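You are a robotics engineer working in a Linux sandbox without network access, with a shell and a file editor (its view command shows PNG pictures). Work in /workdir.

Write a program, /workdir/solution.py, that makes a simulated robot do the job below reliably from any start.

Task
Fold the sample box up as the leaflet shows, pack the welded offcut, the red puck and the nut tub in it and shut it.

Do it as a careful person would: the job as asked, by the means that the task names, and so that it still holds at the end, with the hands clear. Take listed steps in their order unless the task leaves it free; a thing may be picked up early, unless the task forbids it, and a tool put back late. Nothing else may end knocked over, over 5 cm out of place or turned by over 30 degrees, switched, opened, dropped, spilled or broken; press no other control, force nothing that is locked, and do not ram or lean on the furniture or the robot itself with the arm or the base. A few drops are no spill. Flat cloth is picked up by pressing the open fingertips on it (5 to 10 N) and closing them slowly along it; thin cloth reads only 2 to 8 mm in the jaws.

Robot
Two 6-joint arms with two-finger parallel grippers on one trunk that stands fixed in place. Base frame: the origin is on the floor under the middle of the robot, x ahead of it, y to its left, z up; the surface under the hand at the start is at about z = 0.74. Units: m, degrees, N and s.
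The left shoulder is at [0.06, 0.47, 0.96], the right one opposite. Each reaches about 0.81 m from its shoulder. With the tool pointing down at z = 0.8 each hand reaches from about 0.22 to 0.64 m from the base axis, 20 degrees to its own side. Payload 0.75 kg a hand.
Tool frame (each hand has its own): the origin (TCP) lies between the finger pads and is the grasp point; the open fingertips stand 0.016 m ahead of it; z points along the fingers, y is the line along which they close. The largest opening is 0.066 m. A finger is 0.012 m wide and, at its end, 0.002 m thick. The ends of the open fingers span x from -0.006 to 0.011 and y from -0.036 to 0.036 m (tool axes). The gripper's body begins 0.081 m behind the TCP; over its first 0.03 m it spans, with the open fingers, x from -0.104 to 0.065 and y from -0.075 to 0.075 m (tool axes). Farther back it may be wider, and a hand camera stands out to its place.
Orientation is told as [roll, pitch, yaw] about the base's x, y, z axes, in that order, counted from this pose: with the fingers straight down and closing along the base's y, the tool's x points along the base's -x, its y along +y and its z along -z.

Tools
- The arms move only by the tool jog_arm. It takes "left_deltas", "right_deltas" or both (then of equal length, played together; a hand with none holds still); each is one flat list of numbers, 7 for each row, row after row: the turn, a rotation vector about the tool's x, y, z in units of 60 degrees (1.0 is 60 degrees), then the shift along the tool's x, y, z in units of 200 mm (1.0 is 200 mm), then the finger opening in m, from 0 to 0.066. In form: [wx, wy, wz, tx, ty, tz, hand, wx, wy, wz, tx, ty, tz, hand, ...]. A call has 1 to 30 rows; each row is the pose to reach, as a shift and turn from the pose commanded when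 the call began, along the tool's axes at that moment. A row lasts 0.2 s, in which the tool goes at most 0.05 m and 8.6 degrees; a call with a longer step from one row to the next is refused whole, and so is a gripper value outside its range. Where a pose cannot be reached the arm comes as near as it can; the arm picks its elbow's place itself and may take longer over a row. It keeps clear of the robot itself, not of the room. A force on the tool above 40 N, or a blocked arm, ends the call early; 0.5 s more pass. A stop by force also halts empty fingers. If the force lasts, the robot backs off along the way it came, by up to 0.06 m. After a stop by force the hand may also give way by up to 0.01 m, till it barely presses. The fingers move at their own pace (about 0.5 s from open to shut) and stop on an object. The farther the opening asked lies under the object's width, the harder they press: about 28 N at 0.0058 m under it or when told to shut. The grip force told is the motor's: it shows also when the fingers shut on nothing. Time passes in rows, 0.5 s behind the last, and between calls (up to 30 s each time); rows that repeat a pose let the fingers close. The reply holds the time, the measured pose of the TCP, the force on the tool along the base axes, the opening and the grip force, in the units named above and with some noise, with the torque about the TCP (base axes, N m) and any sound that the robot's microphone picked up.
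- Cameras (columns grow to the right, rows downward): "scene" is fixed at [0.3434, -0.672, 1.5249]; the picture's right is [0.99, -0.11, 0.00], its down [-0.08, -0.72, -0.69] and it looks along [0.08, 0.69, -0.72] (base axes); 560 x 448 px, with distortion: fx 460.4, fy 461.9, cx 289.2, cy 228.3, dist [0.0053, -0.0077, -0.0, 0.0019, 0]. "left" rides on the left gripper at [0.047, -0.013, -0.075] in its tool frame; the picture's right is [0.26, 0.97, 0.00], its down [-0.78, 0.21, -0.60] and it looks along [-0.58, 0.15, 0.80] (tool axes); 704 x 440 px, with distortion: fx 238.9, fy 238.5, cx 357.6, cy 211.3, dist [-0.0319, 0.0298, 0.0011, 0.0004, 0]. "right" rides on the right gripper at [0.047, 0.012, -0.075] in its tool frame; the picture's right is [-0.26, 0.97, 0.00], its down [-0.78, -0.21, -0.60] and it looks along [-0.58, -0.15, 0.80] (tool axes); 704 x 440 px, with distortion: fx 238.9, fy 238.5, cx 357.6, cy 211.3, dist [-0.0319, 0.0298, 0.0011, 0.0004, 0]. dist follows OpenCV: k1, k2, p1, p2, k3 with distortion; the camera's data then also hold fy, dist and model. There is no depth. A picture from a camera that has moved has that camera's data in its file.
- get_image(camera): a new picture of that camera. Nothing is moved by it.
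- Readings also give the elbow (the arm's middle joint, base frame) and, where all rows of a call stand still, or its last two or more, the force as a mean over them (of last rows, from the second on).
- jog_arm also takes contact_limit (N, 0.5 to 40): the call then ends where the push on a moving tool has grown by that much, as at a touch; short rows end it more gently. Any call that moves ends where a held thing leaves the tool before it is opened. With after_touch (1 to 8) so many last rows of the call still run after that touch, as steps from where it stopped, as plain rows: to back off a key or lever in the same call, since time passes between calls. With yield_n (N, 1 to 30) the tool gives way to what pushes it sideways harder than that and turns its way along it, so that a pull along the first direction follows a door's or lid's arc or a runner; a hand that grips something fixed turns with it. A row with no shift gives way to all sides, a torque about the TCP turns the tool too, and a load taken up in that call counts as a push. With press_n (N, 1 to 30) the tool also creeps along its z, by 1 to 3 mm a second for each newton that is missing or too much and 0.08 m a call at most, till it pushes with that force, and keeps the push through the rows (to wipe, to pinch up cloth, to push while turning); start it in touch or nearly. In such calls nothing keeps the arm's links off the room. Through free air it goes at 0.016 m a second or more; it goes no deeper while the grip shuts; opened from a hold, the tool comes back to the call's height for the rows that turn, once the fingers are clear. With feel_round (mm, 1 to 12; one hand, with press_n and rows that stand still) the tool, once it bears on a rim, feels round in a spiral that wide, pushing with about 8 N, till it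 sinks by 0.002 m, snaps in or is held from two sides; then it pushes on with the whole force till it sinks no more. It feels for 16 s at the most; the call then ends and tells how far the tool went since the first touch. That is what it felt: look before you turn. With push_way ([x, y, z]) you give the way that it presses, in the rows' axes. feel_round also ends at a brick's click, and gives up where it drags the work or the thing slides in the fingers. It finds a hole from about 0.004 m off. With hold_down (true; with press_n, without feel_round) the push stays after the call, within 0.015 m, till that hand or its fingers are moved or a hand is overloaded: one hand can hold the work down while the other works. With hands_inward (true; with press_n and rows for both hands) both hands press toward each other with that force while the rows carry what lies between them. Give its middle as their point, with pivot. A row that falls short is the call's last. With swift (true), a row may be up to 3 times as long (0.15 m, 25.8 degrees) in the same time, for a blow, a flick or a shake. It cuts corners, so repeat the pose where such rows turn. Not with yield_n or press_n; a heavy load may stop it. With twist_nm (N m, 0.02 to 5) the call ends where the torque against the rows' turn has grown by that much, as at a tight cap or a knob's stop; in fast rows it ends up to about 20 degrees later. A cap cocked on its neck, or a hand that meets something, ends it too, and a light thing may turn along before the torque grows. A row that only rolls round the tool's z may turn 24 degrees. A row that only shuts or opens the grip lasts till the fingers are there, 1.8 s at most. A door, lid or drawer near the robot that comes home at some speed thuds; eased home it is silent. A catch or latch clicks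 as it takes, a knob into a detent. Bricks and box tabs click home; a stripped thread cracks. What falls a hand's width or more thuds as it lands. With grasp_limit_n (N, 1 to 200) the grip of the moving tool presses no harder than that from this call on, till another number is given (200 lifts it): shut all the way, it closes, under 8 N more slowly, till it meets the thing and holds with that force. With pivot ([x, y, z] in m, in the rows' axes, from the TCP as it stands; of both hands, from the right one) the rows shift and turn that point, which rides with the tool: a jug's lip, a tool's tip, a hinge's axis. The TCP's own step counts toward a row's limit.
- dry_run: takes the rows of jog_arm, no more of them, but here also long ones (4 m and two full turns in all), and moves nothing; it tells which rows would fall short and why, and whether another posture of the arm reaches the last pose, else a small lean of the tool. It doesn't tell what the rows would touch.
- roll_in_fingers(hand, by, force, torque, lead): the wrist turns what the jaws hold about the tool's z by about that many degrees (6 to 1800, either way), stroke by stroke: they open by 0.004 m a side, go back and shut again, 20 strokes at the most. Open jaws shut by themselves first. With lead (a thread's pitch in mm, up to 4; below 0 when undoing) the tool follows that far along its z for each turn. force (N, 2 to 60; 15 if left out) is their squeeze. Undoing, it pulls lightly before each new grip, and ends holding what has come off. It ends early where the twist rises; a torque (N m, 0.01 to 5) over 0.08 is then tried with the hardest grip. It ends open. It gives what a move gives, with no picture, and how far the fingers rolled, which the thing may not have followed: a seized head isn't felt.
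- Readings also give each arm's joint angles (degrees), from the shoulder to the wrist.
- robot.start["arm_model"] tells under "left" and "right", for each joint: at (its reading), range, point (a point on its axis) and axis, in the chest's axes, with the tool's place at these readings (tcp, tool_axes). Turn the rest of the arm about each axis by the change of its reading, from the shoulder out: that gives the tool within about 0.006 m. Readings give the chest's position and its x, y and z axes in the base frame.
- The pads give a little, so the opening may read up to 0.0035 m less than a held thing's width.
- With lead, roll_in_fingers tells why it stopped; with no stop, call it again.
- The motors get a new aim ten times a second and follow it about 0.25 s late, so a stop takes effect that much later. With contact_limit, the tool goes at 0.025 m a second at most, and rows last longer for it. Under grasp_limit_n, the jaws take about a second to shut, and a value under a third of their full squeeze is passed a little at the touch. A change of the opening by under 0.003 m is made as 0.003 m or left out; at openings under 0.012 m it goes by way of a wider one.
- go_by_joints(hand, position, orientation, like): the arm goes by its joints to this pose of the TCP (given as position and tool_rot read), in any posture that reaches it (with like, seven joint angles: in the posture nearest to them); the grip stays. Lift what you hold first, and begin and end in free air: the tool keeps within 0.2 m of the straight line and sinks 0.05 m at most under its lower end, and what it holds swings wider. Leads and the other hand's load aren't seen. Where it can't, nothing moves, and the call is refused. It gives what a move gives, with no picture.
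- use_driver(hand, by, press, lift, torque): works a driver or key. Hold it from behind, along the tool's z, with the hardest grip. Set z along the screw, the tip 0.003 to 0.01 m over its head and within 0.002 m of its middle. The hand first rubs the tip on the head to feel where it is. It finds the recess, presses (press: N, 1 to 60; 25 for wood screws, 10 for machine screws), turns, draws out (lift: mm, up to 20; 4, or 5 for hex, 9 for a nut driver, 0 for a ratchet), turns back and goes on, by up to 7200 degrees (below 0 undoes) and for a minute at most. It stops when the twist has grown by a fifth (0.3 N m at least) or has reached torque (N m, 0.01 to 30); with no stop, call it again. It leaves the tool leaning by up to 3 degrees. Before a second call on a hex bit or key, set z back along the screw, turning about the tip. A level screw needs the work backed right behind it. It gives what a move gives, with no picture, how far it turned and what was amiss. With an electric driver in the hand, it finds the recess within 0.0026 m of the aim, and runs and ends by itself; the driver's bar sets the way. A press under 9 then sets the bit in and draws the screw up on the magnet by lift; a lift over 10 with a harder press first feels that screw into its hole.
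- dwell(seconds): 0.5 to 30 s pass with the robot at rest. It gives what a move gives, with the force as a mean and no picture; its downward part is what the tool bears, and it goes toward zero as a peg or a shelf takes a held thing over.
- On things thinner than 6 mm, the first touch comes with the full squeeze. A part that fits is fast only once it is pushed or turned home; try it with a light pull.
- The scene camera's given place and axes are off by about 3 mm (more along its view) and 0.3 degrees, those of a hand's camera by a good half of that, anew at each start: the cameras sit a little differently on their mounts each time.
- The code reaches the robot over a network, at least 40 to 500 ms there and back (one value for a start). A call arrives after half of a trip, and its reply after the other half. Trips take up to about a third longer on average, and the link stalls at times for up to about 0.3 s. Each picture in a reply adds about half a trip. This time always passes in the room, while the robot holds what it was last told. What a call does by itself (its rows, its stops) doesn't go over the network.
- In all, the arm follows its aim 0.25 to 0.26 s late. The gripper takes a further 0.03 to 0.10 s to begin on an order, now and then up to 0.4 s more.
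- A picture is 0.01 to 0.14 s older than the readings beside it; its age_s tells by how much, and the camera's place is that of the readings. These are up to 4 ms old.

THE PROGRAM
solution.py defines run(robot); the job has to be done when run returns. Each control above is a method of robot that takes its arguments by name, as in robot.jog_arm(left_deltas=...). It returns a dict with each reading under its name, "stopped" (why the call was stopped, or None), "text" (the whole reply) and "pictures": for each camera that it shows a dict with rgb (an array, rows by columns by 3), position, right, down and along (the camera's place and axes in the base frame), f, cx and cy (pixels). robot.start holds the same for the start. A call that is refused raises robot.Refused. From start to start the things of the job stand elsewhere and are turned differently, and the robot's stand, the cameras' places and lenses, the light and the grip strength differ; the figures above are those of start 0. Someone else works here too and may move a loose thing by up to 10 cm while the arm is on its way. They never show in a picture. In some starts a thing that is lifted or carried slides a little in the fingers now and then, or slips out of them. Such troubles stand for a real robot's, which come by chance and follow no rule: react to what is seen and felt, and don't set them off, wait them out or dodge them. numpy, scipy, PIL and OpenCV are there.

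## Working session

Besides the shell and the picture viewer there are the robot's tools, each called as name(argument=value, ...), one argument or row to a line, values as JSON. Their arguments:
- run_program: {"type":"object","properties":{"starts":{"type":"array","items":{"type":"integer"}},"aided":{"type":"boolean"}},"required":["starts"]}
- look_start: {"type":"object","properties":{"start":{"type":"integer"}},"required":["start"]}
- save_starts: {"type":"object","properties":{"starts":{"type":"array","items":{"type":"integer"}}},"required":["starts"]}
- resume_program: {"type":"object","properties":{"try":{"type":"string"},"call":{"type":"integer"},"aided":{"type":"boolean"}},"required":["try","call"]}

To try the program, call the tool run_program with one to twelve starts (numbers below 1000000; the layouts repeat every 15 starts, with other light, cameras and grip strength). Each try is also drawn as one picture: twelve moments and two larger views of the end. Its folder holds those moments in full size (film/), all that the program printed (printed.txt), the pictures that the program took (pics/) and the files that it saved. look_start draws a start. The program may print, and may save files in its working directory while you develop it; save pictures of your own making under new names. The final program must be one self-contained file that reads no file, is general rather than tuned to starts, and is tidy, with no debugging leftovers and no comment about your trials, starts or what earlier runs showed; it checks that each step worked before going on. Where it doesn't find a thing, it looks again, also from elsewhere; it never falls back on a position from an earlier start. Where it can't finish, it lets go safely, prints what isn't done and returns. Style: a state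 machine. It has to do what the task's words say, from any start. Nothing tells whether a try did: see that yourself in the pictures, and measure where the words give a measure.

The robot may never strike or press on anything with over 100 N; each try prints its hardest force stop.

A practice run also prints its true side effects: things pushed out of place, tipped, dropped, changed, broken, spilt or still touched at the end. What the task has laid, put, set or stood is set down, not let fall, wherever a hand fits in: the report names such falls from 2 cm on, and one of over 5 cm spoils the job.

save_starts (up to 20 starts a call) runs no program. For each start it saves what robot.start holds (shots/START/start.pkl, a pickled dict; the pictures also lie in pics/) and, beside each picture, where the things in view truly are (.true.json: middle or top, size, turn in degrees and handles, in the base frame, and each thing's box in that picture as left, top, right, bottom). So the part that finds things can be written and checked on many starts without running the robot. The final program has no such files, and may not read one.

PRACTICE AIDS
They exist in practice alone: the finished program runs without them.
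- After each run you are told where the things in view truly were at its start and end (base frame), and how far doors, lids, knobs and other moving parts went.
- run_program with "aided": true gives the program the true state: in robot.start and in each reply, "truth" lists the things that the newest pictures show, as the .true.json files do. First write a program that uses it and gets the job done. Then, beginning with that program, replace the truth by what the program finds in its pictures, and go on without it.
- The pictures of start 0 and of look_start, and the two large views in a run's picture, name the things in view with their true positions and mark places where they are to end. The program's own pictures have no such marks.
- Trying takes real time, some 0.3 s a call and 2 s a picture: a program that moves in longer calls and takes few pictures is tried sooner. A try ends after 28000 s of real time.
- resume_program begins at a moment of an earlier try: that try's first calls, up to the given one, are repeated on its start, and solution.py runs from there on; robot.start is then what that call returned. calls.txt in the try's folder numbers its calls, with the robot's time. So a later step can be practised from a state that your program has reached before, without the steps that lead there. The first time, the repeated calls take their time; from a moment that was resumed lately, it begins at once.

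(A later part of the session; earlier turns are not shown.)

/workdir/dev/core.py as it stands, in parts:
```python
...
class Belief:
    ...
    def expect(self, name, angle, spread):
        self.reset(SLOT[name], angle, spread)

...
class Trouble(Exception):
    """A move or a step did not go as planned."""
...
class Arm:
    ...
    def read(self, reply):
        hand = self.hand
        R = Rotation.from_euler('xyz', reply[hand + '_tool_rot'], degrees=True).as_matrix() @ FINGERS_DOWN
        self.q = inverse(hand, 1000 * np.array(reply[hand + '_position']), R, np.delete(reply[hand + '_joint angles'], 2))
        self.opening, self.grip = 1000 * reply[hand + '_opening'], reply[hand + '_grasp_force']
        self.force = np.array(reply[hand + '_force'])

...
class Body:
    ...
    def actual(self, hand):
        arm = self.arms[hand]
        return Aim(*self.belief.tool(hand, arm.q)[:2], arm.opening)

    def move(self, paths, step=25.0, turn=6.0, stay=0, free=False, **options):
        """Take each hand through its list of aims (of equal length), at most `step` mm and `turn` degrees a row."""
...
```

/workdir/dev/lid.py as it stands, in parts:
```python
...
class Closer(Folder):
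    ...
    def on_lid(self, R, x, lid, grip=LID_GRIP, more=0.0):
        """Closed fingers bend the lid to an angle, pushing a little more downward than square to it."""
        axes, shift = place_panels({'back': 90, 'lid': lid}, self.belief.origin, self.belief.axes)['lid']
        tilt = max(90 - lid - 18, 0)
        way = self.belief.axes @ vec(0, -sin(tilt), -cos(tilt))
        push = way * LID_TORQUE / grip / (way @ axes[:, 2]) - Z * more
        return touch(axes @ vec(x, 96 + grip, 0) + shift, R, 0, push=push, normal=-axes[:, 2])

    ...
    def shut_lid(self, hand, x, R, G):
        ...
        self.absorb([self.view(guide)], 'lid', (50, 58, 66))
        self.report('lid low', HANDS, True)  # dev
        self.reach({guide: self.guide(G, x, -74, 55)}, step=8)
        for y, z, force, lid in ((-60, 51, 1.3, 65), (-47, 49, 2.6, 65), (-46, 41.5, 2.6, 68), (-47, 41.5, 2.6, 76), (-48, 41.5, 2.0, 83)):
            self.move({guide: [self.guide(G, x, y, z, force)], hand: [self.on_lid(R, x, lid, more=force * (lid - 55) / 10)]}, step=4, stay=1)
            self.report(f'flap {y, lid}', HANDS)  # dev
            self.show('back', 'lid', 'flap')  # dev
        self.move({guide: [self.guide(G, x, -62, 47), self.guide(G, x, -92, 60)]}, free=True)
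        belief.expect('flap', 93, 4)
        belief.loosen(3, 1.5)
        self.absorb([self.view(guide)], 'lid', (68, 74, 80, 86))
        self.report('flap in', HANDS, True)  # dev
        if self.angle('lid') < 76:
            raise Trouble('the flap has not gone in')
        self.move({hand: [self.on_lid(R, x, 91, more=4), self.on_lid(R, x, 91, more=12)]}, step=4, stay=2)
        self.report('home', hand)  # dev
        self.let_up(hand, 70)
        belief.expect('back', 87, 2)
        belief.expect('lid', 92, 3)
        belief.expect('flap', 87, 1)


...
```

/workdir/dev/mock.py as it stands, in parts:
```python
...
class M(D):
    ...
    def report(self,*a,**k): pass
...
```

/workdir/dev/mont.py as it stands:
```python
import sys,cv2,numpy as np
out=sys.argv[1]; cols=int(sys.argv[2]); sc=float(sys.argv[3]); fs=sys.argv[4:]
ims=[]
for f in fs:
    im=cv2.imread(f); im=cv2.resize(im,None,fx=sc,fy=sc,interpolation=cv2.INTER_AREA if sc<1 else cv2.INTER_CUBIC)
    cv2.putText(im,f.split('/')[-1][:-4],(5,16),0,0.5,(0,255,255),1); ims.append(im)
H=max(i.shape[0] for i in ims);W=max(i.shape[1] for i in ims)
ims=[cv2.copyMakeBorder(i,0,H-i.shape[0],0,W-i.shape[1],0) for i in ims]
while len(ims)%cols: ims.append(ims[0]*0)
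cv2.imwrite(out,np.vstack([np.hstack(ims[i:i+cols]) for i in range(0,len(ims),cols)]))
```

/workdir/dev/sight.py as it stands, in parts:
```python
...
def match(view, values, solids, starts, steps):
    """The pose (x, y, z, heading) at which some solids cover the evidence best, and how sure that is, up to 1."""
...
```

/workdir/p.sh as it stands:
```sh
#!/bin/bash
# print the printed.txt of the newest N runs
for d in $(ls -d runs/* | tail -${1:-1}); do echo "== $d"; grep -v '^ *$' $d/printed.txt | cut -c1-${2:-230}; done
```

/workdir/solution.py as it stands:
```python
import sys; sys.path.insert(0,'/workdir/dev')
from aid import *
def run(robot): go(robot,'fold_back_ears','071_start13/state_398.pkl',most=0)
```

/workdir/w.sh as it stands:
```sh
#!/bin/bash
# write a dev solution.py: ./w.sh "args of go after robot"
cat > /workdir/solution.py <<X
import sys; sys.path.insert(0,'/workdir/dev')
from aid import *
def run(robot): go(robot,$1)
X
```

```bash
cd /workdir; ./p.sh 1 170 | grep -v 'roll:\|marks\|pinched\|move the box'
```

```text
== runs/073_start13
== fold_back_ears n=398 t=722 cpu=1
[407] carried: box[397 -1 742 0] |l e[2 -3 4] o58
  > turn the back ear room 14: l 0 side 1 [84 0 9][0 6 -8]
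[422] pushed: BE-=172 |l e[7 3 -1] o0
[427] ear: BE-=93 box[386 -7 742 1]
[436] carried: box[412 1 742 0] |r e[3 0 3] o58
  > turn the back ear room 16: l 18 side -1 [-84 -35 6][0 0 -10]
[448] pushed: BE+=172 |l e[-4 -3 -1] o0
[453] ear: BE+=93 box[418 -1 741 -2]
== fold_lid_flaps n=453 t=818 cpu=9
  > fold the wing room 21: l [-80 160] 0 1
[461] stroke to 80: W-=80 |l e[-3 0 -1] o43
[465] rest: W-=39
[472] stroke to 176: W-=172 |l e[-2 0 0] o16
[476] rest: W-=92
[486] carried: box[406 -40 742 25] |r e[2 -1 3] o58
  > fold the wing room 34: l [80 160] 0 1
[494] stroke to 79: W+=72 |l e[5 0 0] o43
[498] rest: W+=36
[505] stroke to 176: W+=145 |l e[8 2 3] o16
[509] rest: W+=79
[516] stroke to 176: W+=172 |l e[2 0 1] o16
[520] rest: W+=93
  > bend the flap room 26: r side -1 [-84 0 8][0 3 -9]  0.8 [40 211 3][0 0 -10]
[530] pressed: |l e[0 0 0] o0
[531] swung: back=-9 lid=-3 flap=49 box[377 13 885 26] |r e[0 -3 -1] o2 |l e[0 0 0] o0
[537] bent: back=0 flap=9 box[404 -41 741 26]
  > fold the flap room 14: l [0 204] 0 -1
[545] stroke to 84: lid=0 flap=97 |l e[0 0 -1] o38
[549] rest: flap=47
[555] stroke to 96: flap=99 |l e[-1 3 -1] o34
[559] rest: flap=52
== raise_back_wall n=559 t=1018 cpu=23
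[568] carried: box[413 -23 741 -8] |r e[1 2 2] o58
  > bend the back room 25: l wing -1 [-80 175 8][0 -5 -9]  1.0 [40 2 5][2 3 -9]
[578] pressed: |r e[-1 -1 1] o0
[579] swung: back=52 lid=8 |l e[0 3 -1] o2 |r e[-1 -1 0] o0
[585] bent: back=21 lid=0
[594] carried: box[412 -21 741 -22] |r e[1 1 3] o58
  > raise the back wall room 27: l 0 [2 -6 -8] [0 4 -9]
[598] pressed: |r e[0 -2 0] o0
   look 600 0.64 0.89
[602] back up: lid=10 |l e[2 4 0] o0 |r e[0 -2 0] o0
[606] back rests: back=20(41) lid=1
== pack n=606 t=1114 cpu=29
  > pack the box room 14: [45 -8 3 0] [-48 -7 3 0] [-6 21 3 0]
  > pack the welded offcut room 14: r -10 66.0 [455 -303 740 142] [450 -46 743 157]
   item 609 fcut 2.4 [-1 0 0] 
   item 611 fcut 2.4 [-1 0 0] 
[613] grasped: back=41 |r e[-1 0 -1] o40
   item 616 fcut 1.0 [0 0 -2] slip[0 0 0]
[623] set down: |r e[0 2 2] o50
   item 624 fcut 2.1 [-1 0 0] 
   items fcut in[45 -8 180] e[-1 0] puck [380 -260 0] e[3 1]  tub [457 296 0] e[3 2]
  > pack the red puck room 19: r 0 66.0 [380 -260 740 127] [365 -9 743 157]
   item 626 puck 2.1 [0 0 0] 
   item 628 puck 2.1 [-1 0 0] 
[630] grasped: |r e[0 -1 -2] o40
   look 632 0.65 0.64
   item 633 puck 1.9 [-1 -1 -1] slip[-1 0 2]
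[640] set down: |r e[0 2 8] o49
   item 641 puck 2.0 [0 1 0] 
   items fcut in[45 -8 180] e[-1 0] puck in[-48 -8 180] e[0 1]  tub [457 296 0] e[3 2]
  > pack the nut tub room 26: l -20 66.0 [457 296 740 187] [414 0 743 157]
   item 644  tub 2.4 [2 0 0] 
   item 646  tub 2.4 [2 0 0] 
[648] grasped: |l e[-1 2 -1] o41
   item 651  tub 2.1 [0 0 0] slip[0 0 0]
[659] set down: |l e[2 -3 6] o51
   item 660  tub 2.4 [0 0 0] 
   items fcut in[45 -8 180] e[-1 -1] puck in[-48 -8 180] e[0 0]  tub in[-8 21 180] e[0 0]
== shut n=660 t=1198 cpu=33
  > shut the lid room 27: l 0 [2 -6 -8] [0 4 -9]
[666] pressed: |r e[-1 -1 0] o0
[670] back up: lid=10 |l e[2 5 2] o0 |r e[-1 -1 0] o0
[671] lid over: back=91 lid=42 |l e[0 1 2] o0 |r e[-1 -1 0] o0
[675] lid low: lid=62 |l e[0 0 2] o0 |r e[-1 1 0] o0
[677] flap (-60, 65): back=87 lid=70 flap=56 |l e[0 2 -3] o0 |r e[-1 -2 -2] o0
       back=87.1 lid=69.6 flap=56.5 [0 1 67] [-1 -65 50]
[678] flap (-47, 65): back=81 lid=76 flap=73 BE+=88 |l e[1 7 -4] o0 |r e[0 -6 -6] o0
       back=80.9 lid=75.5 flap=73.2 [1 5 66] [0 -55 44]
[679] flap (-46, 68): flap=85 |l e[1 8 0] o0 |r e[1 -2 -2] o0
       back=81.1 lid=75.5 flap=84.8 [1 5 66] [1 -51 40]
[680] flap (-47, 76): |l e[4 10 6] o0 |r e[3 -2 -3] o0
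       back=81.7 lid=77.0 flap=85.4 [4 4 64] [3 -51 39]
[681] flap (-48, 83): back=85 lid=88 flap=88 BE-=89 |l e[2 8 -1] o0 |r e[0 0 -3] o0
       back=84.8 lid=88.1 flap=87.8 [2 0 49] [0 -50 40]
[683] flap in: lid=88(67) |l e[2 8 -1] o0 |r e[0 1 -1] o0
shut: the flap has not gone in
== give_up n=683 t=1244 cpu=35
Not done: shut, and what follows it.
```

```bash
cd /workdir/runs/073_start13; ls film | tail -4; python3 ../../dev/mont.py /tmp/m.png 2 1 look_675.jpg look_683.jpg look_632.jpg look_651i.jpg
```

```text
08_1043s.png
09_1098s.png
10_1219s.png
11_1258s.png
```

View /tmp/m.png

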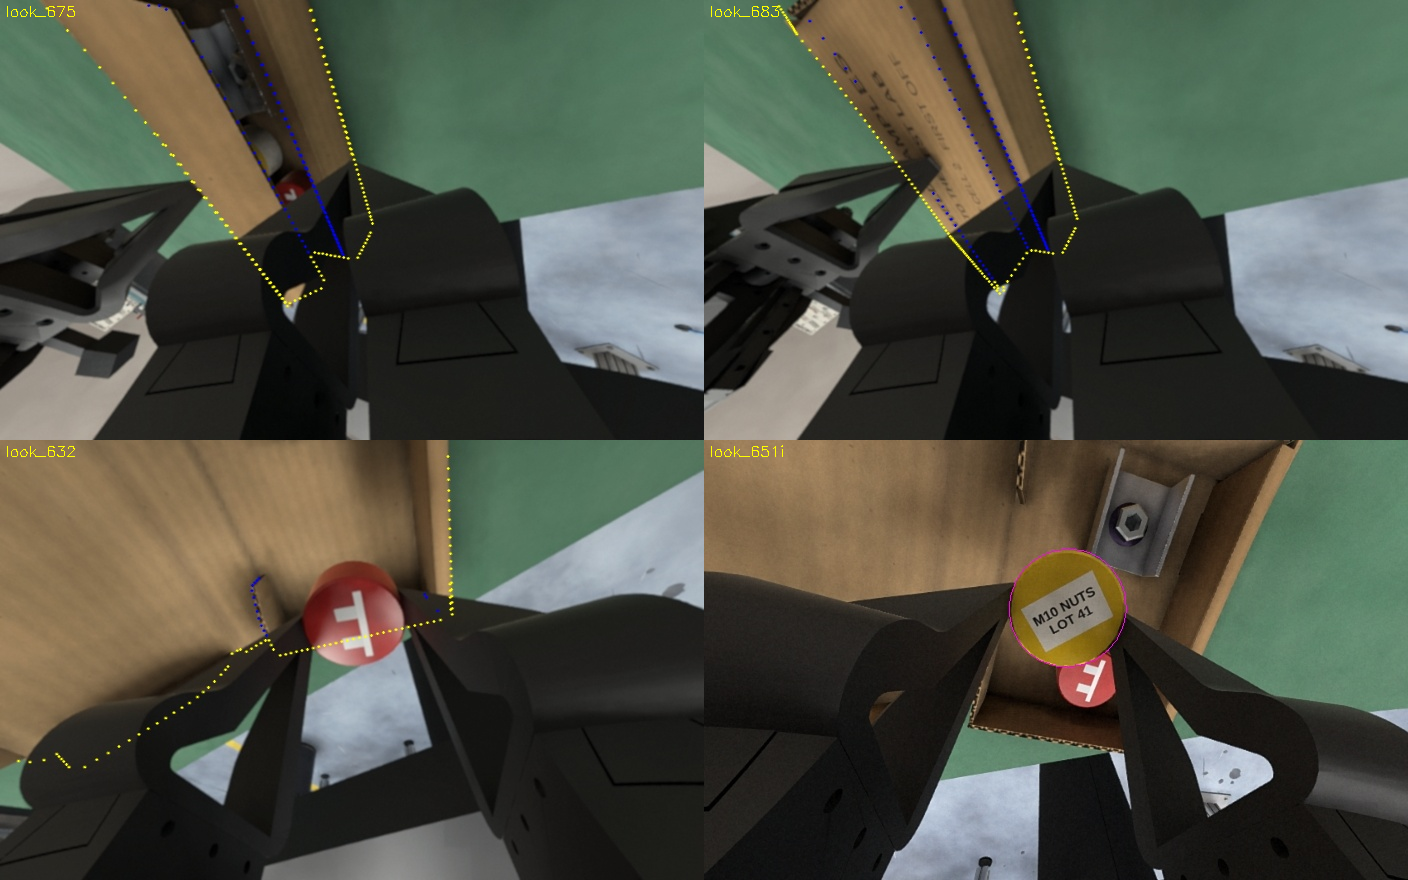

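```bash
cd /workdir/dev; python3 - <<'E'
s=open('lid.py').read()
a=s.index("        belief.expect('flap', 93, 4)"); b=s.index("        self.move({hand: [self.on_lid(R, x, 91, more=4)")
s=s[:a]+'''        self.report('flap in', HANDS)  # dev
        if self.actual(hand).p[2] > self.on_lid(R, x, 78).p[2]:
            raise Trouble('the flap has not gone in')
'''+s[b:]
open('lid.py','w').write(s)
E
cd ..; ./w.sh "most=2"
cat > f.sh <<'E'
#!/bin/bash
# compact view of the newest N runs: states, troubles and the last lines before each trouble
for d in $(ls -d runs/* | tail -${1:-1}); do echo "=== $d"; grep -v '^ *$' $d/printed.txt | python3 -c "
import sys,re
L=[l.rstrip()[:${2:-150}] for l in sys.stdin]; keep=set()
for i,l in enumerate(L):
    if re.match(r'[a-z_]+: |Traceback|Not done|\w+Error',l): keep|=set(range(max(0,i-${3:-5}),i+1))
    if ('!!' in l and 'click' not in l) or 'final' in l or l.startswith('The box') or 'recovered' in l or 'OFF' in l: keep.add(i)
print(' '.join(re.sub(r'== (\w+) n=(\d+).*',lambda m:m[1][:12]+':'+m[2],l) for l in L if l.startswith('==')), [l for l in L if l.startswith('==')][-1].split(' t=')[1])
for i in sorted(keep): print(L[i])
"; done
E
chmod +x f.sh
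```

```text
(no output)
```

run_program(
  starts=[17,20,22,16],
  aided=true,
)

```text
start 17: the program ran to its end; ended at 823 s after 435 calls; force stops 0; side effects: none; picture: runs/074_start17/film.png
truly, at the start (base frame, m): sample box middle [0.377, 0.057, 0.741], turned 161.0 degrees; welded offcut middle [0.304, -0.361, 0.751], turned 99.0 degrees; sample box inside top [0.377, 0.055, 0.743], turned 161.0 degrees; red puck middle [0.383, -0.244, 0.75], turned 92.0 degrees; nut tub middle [0.313, 0.297, 0.753], turned 27.0 degrees; sample box right front ear middle [0.307, 0.165, 0.741], turned to -0.0 degrees (shut 90.0, open 0.0); sample box lid flap middle [0.306, -0.149, 0.741], turned to 0.0 degrees (shut 90.0, open 0.0); sample box right side middle [0.28, 0.091, 0.741], turned to 0.0 degrees (shut 90.0, open 0.0); sample box left lid wing middle [0.415, -0.118, 0.741], turned to 0.0 degrees (shut 90.0, open 0.0); sample box front wall middle [0.403, 0.13, 0.741], turned to -0.0 degrees (shut 90.0, open 0.0); sample box wall top middle [0.41, 0.151, 0.741], turned to -0.0 degrees (shut 90.0, open 0.0); sample box inner wall middle [0.417, 0.171, 0.741], turned to 0.0 degrees (shut 90.0, open 0.0); sample box lid middle [0.328, -0.085, 0.741], turned to -0.0 degrees (shut 90.0, open 0.0); sample box right back ear middle [0.256, 0.018, 0.741], turned to 0.0 degrees (shut 90.0, open 0.0); sample box back wall middle [0.352, -0.017, 0.741], turned to -0.0 degrees (shut 90.0, open 0.0); sample box left back ear middle [0.449, -0.049, 0.741], turned to 0.0 degrees (shut 90.0, open 0.0)
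truly, at the end (base frame, m): sample box middle [0.415, -0.012, 0.742], turned 170.0 degrees; welded offcut middle [0.304, -0.361, 0.751], turned 99.0 degrees; sample box inside top [0.414, -0.013, 0.743], turned 170.0 degrees; red puck middle [0.378, -0.295, 0.75], turned 92.0 degrees; nut tub middle [0.313, 0.297, 0.753], turned 27.0 degrees; sample box lid flap middle [0.377, -0.227, 0.742], turned to 0.0 degrees (shut 90.0, open 0.0); sample box lid middle [0.389, -0.16, 0.742], turned to -0.0 degrees (shut 90.0, open 0.0); sample box right lid wing middle [0.297, -0.146, 0.744], turned to 8.8 degrees (shut 90.0, open 0.0); sample box left lid wing middle [0.48, -0.178, 0.743], turned to 8.3 degrees (shut 90.0, open 0.0); sample box right back ear middle [0.313, -0.072, 0.759], turned to -3.5 degrees (shut 90.0, open 0.0); sample box back wall middle [0.401, -0.088, 0.742], turned to -0.0 degrees (shut 90.0, open 0.0); sample box right front ear middle [0.359, 0.061, 0.765], turned to 74.9 degrees (shut 90.0, open 0.0); sample box wall top middle [0.429, 0.068, 0.774], turned to 55.2 degrees (shut 90.0, open 0.0); sample box left back ear middle [0.49, -0.103, 0.759], turned to -1.0 degrees (shut 90.0, open 0.0); sample box inner wall middle [0.426, 0.054, 0.788], turned to 33.9 degrees (shut 90.0, open 0.0); sample box front wall middle [0.427, 0.058, 0.756], turned to 51.0 degrees (shut 90.0, open 0.0)
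truly, parts that move: sample box right front ear turns from 90 (shut) to 0 (open) degrees: -0 at the start, -38 to 151.7 on the way, 74.9 at the end; sample box lid flap turns from 90 (shut) to 0 (open) degrees: 0 at the start, 0 to 0 on the way, 0 at the end; sample box right side turns from 90 (shut) to 0 (open) degrees: 0 at the start, -1 to 143.3 on the way, 74.1 at the end; sample box left lid wing turns from 90 (shut) to 0 (open) degrees: 0 at the start, 0 to 41 on the way, 8.3 at the end; sample box front wall turns from 90 (shut) to 0 (open) degrees: -0 at the start, -0 to 92 on the way, 51 at the end; sample box wall top turns from 90 (shut) to 0 (open) degrees: -0 at the start, -0.6 to 97.5 on the way, 55.2 at the end; sample box inner wall turns from 90 (shut) to 0 (open) degrees: 0 at the start, -1 to 61.4 on the way, 33.9 at the end; sample box lid turns from 90 (shut) to 0 (open) degrees: -0 at the start, -0.1 to 5.7 on the way, -0 at the end

start 20: the program ran to its end; ended at 1412 s after 718 calls; force stops 0; side effects: none; picture: runs/074_start20/film.png
truly, at the start (base frame, m): sample box middle [0.44, 0.095, 0.741], turned -36.0 degrees; welded offcut middle [0.389, -0.218, 0.751], turned -52.0 degrees; sample box inside top [0.441, 0.096, 0.743], turned -36.0 degrees; red puck middle [0.356, -0.322, 0.75], turned -164.0 degrees; nut tub middle [0.381, 0.308, 0.753], turned 149.0 degrees; sample box left side middle [0.357, 0.155, 0.741], turned to 0.0 degrees (shut 90.0, open 0.0); sample box left back ear middle [0.402, 0.217, 0.741], turned to 0.0 degrees (shut 90.0, open 0.0); sample box left front ear middle [0.311, 0.092, 0.741], turned to 0.0 degrees (shut 90.0, open 0.0); sample box back wall middle [0.486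, 0.158, 0.741], turned to -0.0 degrees (shut 90.0, open 0.0); sample box front wall middle [0.394, 0.032, 0.741], turned to -0.0 degrees (shut 90.0, open 0.0); sample box wall top middle [0.381, 0.014, 0.741], turned to -0.0 degrees (shut 90.0, open 0.0); sample box inner wall middle [0.369, -0.003, 0.741], turned to 0.0 degrees (shut 90.0, open 0.0); sample box left lid wing middle [0.455, 0.273, 0.741], turned to 0.0 degrees (shut 90.0, open 0.0); sample box lid middle [0.528, 0.217, 0.741], turned to -0.0 degrees (shut 90.0, open 0.0); sample box right side middle [0.523, 0.035, 0.741], turned to 0.0 degrees (shut 90.0, open 0.0); sample box right back ear middle [0.568, 0.097, 0.741], turned to 0.0 degrees (shut 90.0, open 0.0)
truly, at the end (base frame, m): sample box inside top [0.413, -0.019, 0.743], turned -22.0 degrees; sample box wall top middle [0.391, -0.073, 0.779], turned to 83.8 degrees (shut 90.0, open 0.0); sample box front wall middle [0.39, -0.076, 0.76], turned to 89.3 degrees (shut 90.0, open 0.0); sample box inner wall middle [0.392, -0.07, 0.761], turned to 96.8 degrees (shut 90.0, open 0.0); sample box lid flap middle [0.394, -0.066, 0.759], turned to 81.5 degrees (shut 90.0, open 0.0); sample box left back ear middle [0.374, 0.055, 0.76], turned to 89.2 degrees (shut 90.0, open 0.0); sample box lid middle [0.414, -0.014, 0.776], turned to 95.7 degrees (shut 90.0, open 0.0); sample box back wall middle [0.434, 0.035, 0.76], turned to 87.3 degrees (shut 90.0, open 0.0); sample box left lid wing middle [0.34, 0.013, 0.762], turned to 90.3 degrees (shut 90.0, open 0.0); sample box right side middle [0.49, -0.052, 0.76], turned to 89.6 degrees (shut 90.0, open 0.0); sample box left side middle [0.334, 0.01, 0.76], turned to 89.6 degrees (shut 90.0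, open 0.0)
truly, parts that move: sample box left side turns from 90 (shut) to 0 (open) degrees: 0 at the start, -1.9 to 139.5 on the way, 89.6 at the end; sample box left back ear turns from 90 (shut) to 0 (open) degrees: 0 at the start, -10.5 to 172 on the way, 89.2 at the end; sample box left front ear turns from 90 (shut) to 0 (open) degrees: 0 at the start, -51.9 to 148.8 on the way, 89.4 at the end; sample box back wall turns from 90 (shut) to 0 (open) degrees: -0 at the start, -9.5 to 91.1 on the way, 87.3 at the end; sample box front wall turns from 90 (shut) to 0 (open) degrees: -0 at the start, -0 to 92.2 on the way, 89.3 at the end; sample box wall top turns from 90 (shut) to 0 (open) degrees: -0 at the start, -1.4 to 98.1 on the way, 83.8 at the end; sample box inner wall turns from 90 (shut) to 0 (open) degrees: 0 at the start, -1.3 to 110.2 on the way, 96.8 at the end; sample box left lid wing turns from 90 (shut) to 0 (open) degrees: 0 at the start, 0 to 172 on the way, 90.3 at the end

start 22: the program ran to its end; ended at 1304 s after 703 calls; force stops 0; side effects: none; picture: runs/074_start22/film.png
truly, at the start (base frame, m): sample box middle [0.46, 0.015, 0.741], turned -164.0 degrees; welded offcut middle [0.392, -0.385, 0.751], turned 136.0 degrees; sample box inside top [0.461, 0.014, 0.743], turned -164.0 degrees; red puck middle [0.39, -0.243, 0.75], turned 54.0 degrees; nut tub middle [0.341, 0.311, 0.753], turned 24.0 degrees; sample box right front ear middle [0.34, 0.063, 0.741], turned to 0.0 degrees (shut 90.0, open 0.0); sample box right lid wing middle [0.412, -0.157, 0.741], turned to 0.0 degrees (shut 90.0, open 0.0); sample box inner wall middle [0.427, 0.132, 0.741], turned to 0.0 degrees (shut 90.0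, open 0.0); sample box wall top middle [0.433, 0.111, 0.741], turned to -0.0 degrees (shut 90.0, open 0.0); sample box front wall middle [0.439, 0.09, 0.741], turned to -0.0 degrees (shut 90.0, open 0.0); sample box right side middle [0.361, -0.013, 0.741], turned to 0.0 degrees (shut 90.0, open 0.0); sample box lid flap middle [0.52, -0.195, 0.741], turned to 0.0 degrees (shut 90.0, open 0.0); sample box lid middle [0.501, -0.129, 0.741], turned to -0.0 degrees (shut 90.0, open 0.0); sample box right back ear middle [0.383, -0.087, 0.741], turned to 0.0 degrees (shut 90.0, open 0.0); sample box back wall middle [0.481, -0.06, 0.741], turned to -0.0 degrees (shut 90.0, open 0.0); sample box left front ear middle [0.537, 0.119, 0.741], turned to 0.0 degrees (shut 90.0, open 0.0)
truly, at the end (base frame, m): sample box inside top [0.411, 0.018, 0.743], turned -159.0 degrees; sample box wall top middle [0.39, 0.072, 0.779], turned to 84.5 degrees (shut 90.0, open 0.0); sample box front wall middle [0.389, 0.075, 0.76], turned to 89.2 degrees (shut 90.0, open 0.0); sample box inner wall middle [0.392, 0.068, 0.761], turned to 94.3 degrees (shut 90.0, open 0.0); sample box lid flap middle [0.393, 0.064, 0.759], turned to 83.6 degrees (shut 90.0, open 0.0); sample box back wall middle [0.432, -0.037, 0.76], turned to 87.1 degrees (shut 90.0, open 0.0); sample box right lid wing middle [0.338, -0.014, 0.762], turned to 88.9 degrees (shut 90.0, open 0.0); sample box lid middle [0.413, 0.013, 0.776], turned to 95.7 degrees (shut 90.0, open 0.0); sample box right side middle [0.332, -0.011, 0.76], turned to 89.5 degrees (shut 90.0, open 0.0); sample box left side middle [0.489, 0.049, 0.76], turned to 89.6 degrees (shut 90.0, open 0.0)
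truly, parts that move: sample box right front ear turns from 90 (shut) to 0 (open) degrees: 0 at the start, -45.4 to 150.2 on the way, 89.4 at the end; sample box right lid wing turns from 90 (shut) to 0 (open) degrees: 0 at the start, 0 to 172 on the way, 88.9 at the end; sample box inner wall turns from 90 (shut) to 0 (open) degrees: 0 at the start, -0.8 to 110.2 on the way, 94.3 at the end; sample box wall top turns from 90 (shut) to 0 (open) degrees: -0 at the start, -1 to 97 on the way, 84.5 at the end; sample box front wall turns from 90 (shut) to 0 (open) degrees: -0 at the start, -0 to 92.1 on the way, 89.2 at the end; sample box right side turns from 90 (shut) to 0 (open) degrees: 0 at the start, -0.7 to 139.6 on the way, 89.5 at the end; sample box lid flap turns from 90 (shut) to 0 (open) degrees: 0 at the start, 0 to 103.6 on the way, 83.6 at the end; sample box lid turns from 90 (shut) to 0 (open) degrees: -0 at the start, -0.9 to 95.7 on the way, 95.7 at the end

start 16: the program ran to its end; ended at 1350 s after 690 calls; force stops 0; side effects: none; picture: runs/074_start16/film.png
truly, at the start (base frame, m): sample box middle [0.441, 0.147, 0.741], turned 34.0 degrees; welded offcut middle [0.423, -0.087, 0.751], turned -68.0 degrees; sample box inside top [0.44, 0.148, 0.743], turned 34.0 degrees; red puck middle [0.566, -0.064, 0.75], turned 170.0 degrees; nut tub middle [0.31, 0.002, 0.753], turned -92.0 degrees; sample box back wall middle [0.398, 0.212, 0.741], turned to -0.0 degrees (shut 90.0, open 0.0); sample box lid middle [0.358, 0.272, 0.741], turned to -0.0 degrees (shut 90.0, open 0.0); sample box left back ear middle [0.314, 0.154, 0.741], turned to 0.0 degrees (shut 90.0, open 0.0); sample box left lid wing middle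 [0.279, 0.222, 0.741], turned to 0.0 degrees (shut 90.0, open 0.0); sample box left side middle [0.356, 0.09, 0.741], turned to 0.0 degrees (shut 90.0, open 0.0); sample box lid flap middle [0.32, 0.328, 0.741], turned to 0.0 degrees (shut 90.0, open 0.0); sample box right back ear middle [0.483, 0.268, 0.741], turned to 0.0 degrees (shut 90.0, open 0.0); sample box right lid wing middle [0.433, 0.326, 0.741], turned to 0.0 degrees (shut 90.0, open 0.0); sample box right side middle [0.527, 0.204, 0.741], turned to 0.0 degrees (shut 90.0, open 0.0); sample box front wall middle [0.485, 0.082, 0.741], turned to -0.0 degrees (shut 90.0, open 0.0); sample box left front ear middle [0.4, 0.025, 0.741], turned to 0.0 degrees (shut 90.0, open 0.0)
truly, at the end (base frame, m): sample box middle [0.409, -0.021, 0.741], turned -22.0 degrees; welded offcut middle [0.363, -0.009, 0.754], turned -22.0 degrees; sample box inside top [0.41, -0.019, 0.743], turned -22.0 degrees; red puck middle [0.6, -0.143, 0.75], turned 140.0 degrees; nut tub middle [0.261, 0.378, 0.753], turned -150.0 degrees; sample box left lid wing middle [0.382, 0.121, 0.813], turned to 89.5 degrees (shut 90.0, open 0.0); sample box lid flap middle [0.473, 0.134, 0.852], turned to 52.1 degrees (shut 90.0, open 0.0); sample box lid middle [0.458, 0.097, 0.802], turned to 0.9 degrees (shut 90.0, open 0.0); sample box wall top middle [0.388, -0.073, 0.779], turned to 82.2 degrees (shut 90.0, open 0.0); box leaflet middle [0.622, 0.407, 0.873], turned -41.0 degrees; sample box front wall middle [0.387, -0.076, 0.76], turned to 89.2 degrees (shut 90.0, open 0.0); sample box inner wall middle [0.389, -0.069, 0.761], turned to 96.5 degrees (shut 90.0, open 0.0); sample box left front ear middle [0.331, -0.049, 0.76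], turned to 89.5 degrees (shut 90.0, open 0.0); sample box left back ear middle [0.371, 0.052, 0.76], turned to 98.0 degrees (shut 90.0, open 0.0); sample box right lid wing middle [0.528, 0.061, 0.813], turned to 93.7 degrees (shut 90.0, open 0.0); sample box back wall middle [0.437, 0.047, 0.754], turned to 40.8 degrees (shut 90.0, open 0.0)
truly, parts that move: sample box back wall turns from 90 (shut) to 0 (open) degrees: -0 at the start, -9 to 52.5 on the way, 40.8 at the end; sample box lid turns from 90 (shut) to 0 (open) degrees: -0 at the start, -3.2 to 9.9 on the way, 0.9 at the end; sample box left back ear turns from 90 (shut) to 0 (open) degrees: 0 at the start, -11.1 to 172 on the way, 98 at the end; sample box left lid wing turns from 90 (shut) to 0 (open) degrees: 0 at the start, 0 to 172 on the way, 89.5 at the end; sample box left side turns from 90 (shut) to 0 (open) degrees: 0 at the start, -1.2 to 139.7 on the way, 89.7 at the end; sample box lid flap turns from 90 (shut) to 0 (open) degrees: 0 at the start, 0 to 102.7 on the way, 52.1 at the end; sample box right back ear turns from 90 (shut) to 0 (open) degrees: 0 at the start, -2.9 to 172 on the way, 93.7 at the end; sample box right lid wing turns from 90 (shut) to 0 (open) degrees: 0 at the start, 0 to 172 on the way, 93.7 at the end
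```

```bash
cd /workdir; ./f.sh 4
```

```text
=== runs/074_start16
survey:0 clear_table:8 raise_handle:60 raise_sides:95 fold_front_e:277 roll_front_w:327 fold_back_ea:408 fold_lid_fla:483 raise_back_w:576 pack:626 recover:626 pack:639 recover:654 pack:665 give_up:687 1343 cpu=156
[617] pressed: |r e[-1 -3 0] o0
   look 619 0.34 0.82
[622] back up: lid=10 |l e[2 5 2] o0 |r e[-1 -3 0] o0
[626] back rests: front=89(98) back=21(43) lid=1 W-=90(106)
== pack n=626 t=1184 cpu=80
pack: no room to pack the box
[639] recovered: inner=96(102) back=41 FE+=90(82)
[645] grasped: |r e[0 -2 -3] o40
   item 648 fcut 1.3 [0 -1 -4] slip[-1 0 0]
[653] set down: |r e[-1 2 6] o50
   item 654 fcut 1.6 [0 2 0]
   items fcut in[-48 -6 171] e[0 2] puck [604 -142 0] e[4 1]  tub [261 378 0] e[0 0]
pack: the welded offcut does not lie well
[665] recovered: top=82(70) inner=96(105) FE+=90(80)
[674] grasped: |l e[1 -2 2] o40
   item 677 fcut 2.2 [1 -1 -4] slip[2 -1 -6]
[686] set down: |l e[1 -1 6] o50
   item 687 fcut 2.0 [-2 0 0]
   items fcut in[-49 -8 0] e[-2 0] puck [604 -143 0] e[4 0]  tub [261 378 0] e[0 0]
pack: the welded offcut does not lie well
== give_up n=687 t=1343 cpu=156
Not done: pack, and what follows it.
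=== runs/074_start17
survey:0 clear_table:8 raise_handle:23 raise_sides:55 recover:211 raise_sides:222 fold_front_e:260 roll_front_w:309 recover:387 roll_front_w:400 recover:409 roll_front_w:422 give_up:430 811 cpu=113
[192] bent: back=-0 lid=0 S+=11(21) FE+=81(75) W+=9 S-=72 box[424 29 742 -170]
  > fold the side room 22: l [84 -35] -18 1
[200] stroke to 79: S+=61 |l e[6 0 2] o49
[204] rest: S+=29
   !! 211 stopped in row 12 (left hand): the held thing left the tool; the commanded pose is now the measured one
raise_sides: stopped in row 12 (left hand): the held thing left the tool; the commanded pose is now the measured one
[222] recovered: S+=40 FE+=71 box[432 28 742 -171]
       front=88.2 top=95.5 inner=61.4 [40 -54 16] [-84 37 6]
       front=88.2 top=95.7 inner=61.0 [39 -61 15] [-84 36 5]
   look 384 0.53 0.49
  > press the tabs in room 31: [45 -54 42][0 0 -10]
   look 387 0.13 0.16
roll_front_wall: the box does not look as it should
[400] recovered: front=52 top=55(68) inner=34(110) S+=74(86) FE+=75(88) S-=72(79) FE-=82(98)
== roll_front_wall n=400 t=712 cpu=87
  > roll the front wall room 23: l -1 0 [-84 35 8][0 -5 -9]
   look 402 0.40 0.66
[406] pinched: S-=89 FE-=86 |r e[-1 0 2] o2
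   look 409 0.06 0.01
roll_front_wall: the box does not look as it should
[422] recovered: top=55(62) inner=34(116) FE+=75(56) S-=72(78) FE-=82(98)
== roll_front_wall n=422 t=775 cpu=111
  > roll the front wall room 24: l -1 -10 [-84 35 8][0 -5 -9]
   look 424 0.46 0.62
[427] pinched: S-=90 FE-=87 |r e[-1 0 1] o2
   look 430 0.09 0.04
roll_front_wall: the box does not look as it should
== give_up n=430 t=811 cpu=113
Not done: roll front wall, and what follows it.
=== runs/074_start20
survey:0 clear_table:8 raise_handle:27 raise_sides:73 fold_front_e:275 roll_front_w:325 fold_back_ea:409 fold_lid_fla:476 raise_back_w:575 pack:629 shut:680 check:708 1393 cpu=83
[718] final: top=84(78) back=87 lid=96 flap=82(87) BE-=89(99)
The box is folded, packed and shut.
=== runs/074_start22
survey:0 clear_table:8 raise_handle:24 raise_sides:59 fold_front_e:249 roll_front_w:300 fold_back_ea:389 fold_lid_fla:436 raise_back_w:542 pack:592 shut:659 check:693 1288 cpu=98
   !! 619 stopped in row 2 (right hand): the force on the tool changed by as much as was asked; the commanded pose now lies on the row's line, as far 
[703] final: top=84(74)
The box is folded, packed and shut.
```

```bash
cd /workdir; grep -v '^ *$' runs/074_start17/printed.txt | cut -c1-150 | sed -n '/roll the front wall/,/look 384/p' | head -30; echo; for k in 20 22 16; do grep -v '^ *$' runs/074_start$k/printed.txt | cut -c1-150 | grep -A3 -B7 -m1 'front=.*top=.*inner=.*\] \[' ; echo; done; grep -v '^ *$' runs/074_start22/printed.txt | cut -c1-150 | sed -n '/== pack/,/== check/p'
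```

```text
  > roll the front wall room 22: l -1 -10 [-84 35 8][0 -5 -9]
   look 349 0.69 0.80
[352] pinched: S-=88 |r e[-1 0 4] o2
[359] roll: front=18 |l e[-2 -12 -4] o0
[360] roll: front=44 top=10 inner=8 box[415 -18 742 174] |l e[-5 4 7] o0
[361] roll: front=79 S+=71 FE+=85 FE-=89 |l e[4 5 -1] o0
[362] roll: front=84 top=6 inner=5 |l e[3 0 0] o30
[363] roll: front=91 FE+=92 |l e[-1 0 1] o66
[364] roll: top=13 inner=10 FE-=96 |l e[-6 -3 0] o66
[365] roll: top=28 FE+=98 FE-=112 |l e[-3 -2 3] o66
[366] roll: top=34 inner=23 |l e[-3 0 4] o66
[367] roll: top=50 S+=82 |l e[4 4 -1] o49
[368] roll: top=64 FE+=102 |l e[5 5 2] o46
[369] roll: inner=29 |l e[4 5 6] o42
[370] roll: front=85 top=70 inner=26 FE+=93 FE-=89 |l e[-2 5 7] o66
[371] roll: |l e[0 4 7] o66
[372] roll: top=74 |l e[0 4 7] o66
[373] roll: front=81 FE+=88 |l e[0 3 6] o66
[374] roll: top=88 S+=90 FE+=92 FE-=92 |l e[-1 -1 1] o41
[375] roll: inner=35 FE-=89 |l e[-1 3 6] o34
[376] roll: front=88 top=97 inner=54 |l e[-1 2 1] o31
[377] roll: inner=58 |l e[-1 2 4] o29
[378] roll: |l e[-1 4 8] o27
[379] roll: |l e[-1 6 9] o27
[380] roll: box[414 -11 742 171] |l e[-2 5 9] o19
       front=88.2 top=95.5 inner=61.4 [40 -54 16] [-84 37 6]
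       front=88.2 top=95.7 inner=61.0 [39 -61 15] [-84 36 5]
   look 384 0.53 0.49
  > roll the front wall room 23: l -1 0 [-84 35 8][0 -5 -9]
   look 402 0.40 0.66

[389] roll: front=86 top=73 inner=44 S-=86 FE-=91 |r e[1 -2 0] o40
[390] roll: top=84 |r e[1 0 1] o35
[391] roll: top=95 S-=89 |r e[1 0 1] o30
[392] roll: inner=53 |r e[2 0 1] o28
[393] roll: top=98 inner=58 |r e[2 0 2] o26
[394] roll: |r e[2 3 3] o26
[395] roll: front=90 top=70 inner=110 box[419 14 741 8] |r e[2 0 3] o8
       front=89.8 top=72.9 inner=107.4 [87 34 14] [-41 -58 9]
       front=89.4 top=76.1 inner=102.4 [87 34 14] [-41 -58 9]
  > press the tabs in room 31: [-45 -54 42][0 0 -10]
   !! 404 {'heard': 'click, click'}

[366] roll: front=87 top=67 inner=52 FE+=92 |l e[-1 -1 -1] o40
[367] roll: top=76 S+=86 |l e[-1 1 1] o34
[368] roll: top=86 |l e[-1 1 2] o31
[369] roll: top=96 inner=58 S+=90 |l e[-1 0 0] o27
[370] roll: |l e[0 1 0] o27
[371] roll: |l e[-1 3 3] o27
[372] roll: front=90 top=70 inner=110 |l e[-1 2 3] o8
       front=89.9 top=70.9 inner=109.3 [41 -56 9] [-85 34 13]
       front=89.5 top=73.9 inner=104.6 [41 -55 8] [-85 34 13]
  > press the tabs in room 32: [25 -54 42][-2 0 -10]
[383] pressed: top=78 inner=100 |l e[1 -1 -1] o0

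[388] roll: front=91 FE-=100 |r e[0 1 2] o40
[389] roll: front=87 top=95 S-=89 FE-=90 |r e[0 0 -2] o34
[390] roll: |r e[0 2 2] o31
[391] roll: top=98 inner=54 |r e[0 2 1] o27
[392] roll: inner=58 |r e[0 2 2] o28
[393] roll: |r e[0 4 3] o28
[394] roll: top=70 inner=110 box[423 14 741 9] |r e[1 0 4] o8
       front=89.5 top=79.0 inner=101.5 [87 35 11] [-41 -57 9]
       front=89.3 top=79.5 inner=99.2 [87 35 11] [-42 -57 9]
  > press the tabs in room 29: [-45 -54 42][0 0 -10]
   !! 403 {'heard': 'click, click'}

== pack n=592 t=1098 cpu=75
  > move the box room 29: r side 1 [84 0 7][0 -2 -10]
   look 595 0.67 0.91
[599] pinched: back=41 |r e[0 -1 1] o2
[603] carried: box[392 -7 742 -168] |r e[-2 -4 8] o58
  > pack the box room 13: [-45 -8 3 0] [6 21 3 0] [48 -7 3 0]
  > pack the welded offcut room 13: r 20 66.0 [399 -386 740 315] [439 13 743 372]
   item 605 fcut 2.3 [4 0 0] 
   item 607 fcut 2.2 [5 0 0] 
[609] grasped: |r e[-1 -1 -1] o39
   item 613 fcut 2.0 [6 1 -1] slip[2 0 -11]
   !! 619 stopped in row 2 (right hand): the force on the tool changed by as much as was asked; the commanded pose now lies on the row's line, as far 
[621] set down: |r e[-1 -2 17] o49
   item 622 fcut 2.1 [5 2 0] 
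   items fcut in[-46 -10 181] e[5 2] puck [400 -300 0] e[2 -1]  tub [346 312 0] e[5 1]
  > pack the red puck room 30: r 20 66.0 [400 -300 740 342] [395 -26 743 372]
   item 624 puck 2.1 [4 1 0] 
   item 626 puck 2.1 [4 1 0] 
[628] grasped: |r e[-1 -1 0] o39
   item 632 puck 2.2 [4 1 -1] slip[0 0 -2]
[638] set down: |r e[-2 -5 5] o49
   item 639 puck 2.2 [4 1 0] 
   items fcut in[-46 -10 181] e[5 1] puck in[7 21 180] e[4 1]  tub [346 312 0] e[5 1]
  > pack the nut tub room 16: l 0 66.0 [346 312 740 402] [348 -7 743 372]
   item 642  tub 2.4 [4 1 0] 
   item 644  tub 2.4 [4 1 0] 
[646] grasped: |l e[-1 2 1] o41
   item 649  tub 2.3 [3 1 0] slip[-1 0 0]
[658] set down: |l e[-2 3 1] o51
   item 659  tub 2.4 [3 1 0] 
   items fcut in[-46 -10 181] e[5 1] puck in[7 21 180] e[4 1]  tub in[47 -6 180] e[3 1]
== shut n=659 t=1223 cpu=96
  > move the box room 28: r side 1 [84 35 6][0 0 -10]
[664] pinched: |r e[-1 -1 -1] o2
[668] carried: top=84(78) box[409 18 741 -159] |r e[-4 -2 5] o58
  > shut the lid room 28: r 0 [-2 -6 -8] [0 4 -9]
[673] pressed: |l e[1 0 0] o0
[677] back up: lid=11 |l e[1 1 0] o0 |r e[-4 3 3] o0
[678] lid over: back=91 lid=43 |l e[1 1 0] o0 |r e[-1 0 2] o0
[682] lid low: top=84(78) lid=62 |l e[0 2 0] o0 |r e[-2 -1 2] o0
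[686] flap (-60, 65): back=86 lid=69 flap=57 |l e[0 -1 -2] o0 |r e[-2 1 -1] o0
       back=86.3 lid=69.3 flap=57.1 [0 -63 50] [-2 0 69]
[687] flap (-47, 65): back=81 lid=75 flap=73 BE-=89 |l e[0 -6 -7] o0 |r e[-3 5 -2] o0
       back=80.8 lid=74.9 flap=73.0 [0 -55 43] [-3 3 68]
[688] flap (-46, 68): flap=84 |l e[0 -2 -3] o0 |r e[-3 6 1] o0
       back=80.8 lid=75.1 flap=83.6 [0 -51 40] [-3 3 68]
[689] flap (-47, 76): flap=87 |l e[-1 -2 -4] o0 |r e[-5 7 5] o0
       back=81.9 lid=77.6 flap=87.1 [-1 -51 38] [-5 1 64]
[690] flap (-48, 83): back=85 lid=88 |l e[2 0 -3] o0 |r e[-3 6 -1] o0
       back=84.8 lid=88.0 flap=87.8 [2 -51 39] [-3 -2 49]
[691] flap in: BE+=89 |l e[3 0 -1] o0 |r e[-3 6 -2] o0
[692] home: lid=95 flap=84 |r e[-2 5 -3] o0
== check n=693 t=1288 cpu=98
```

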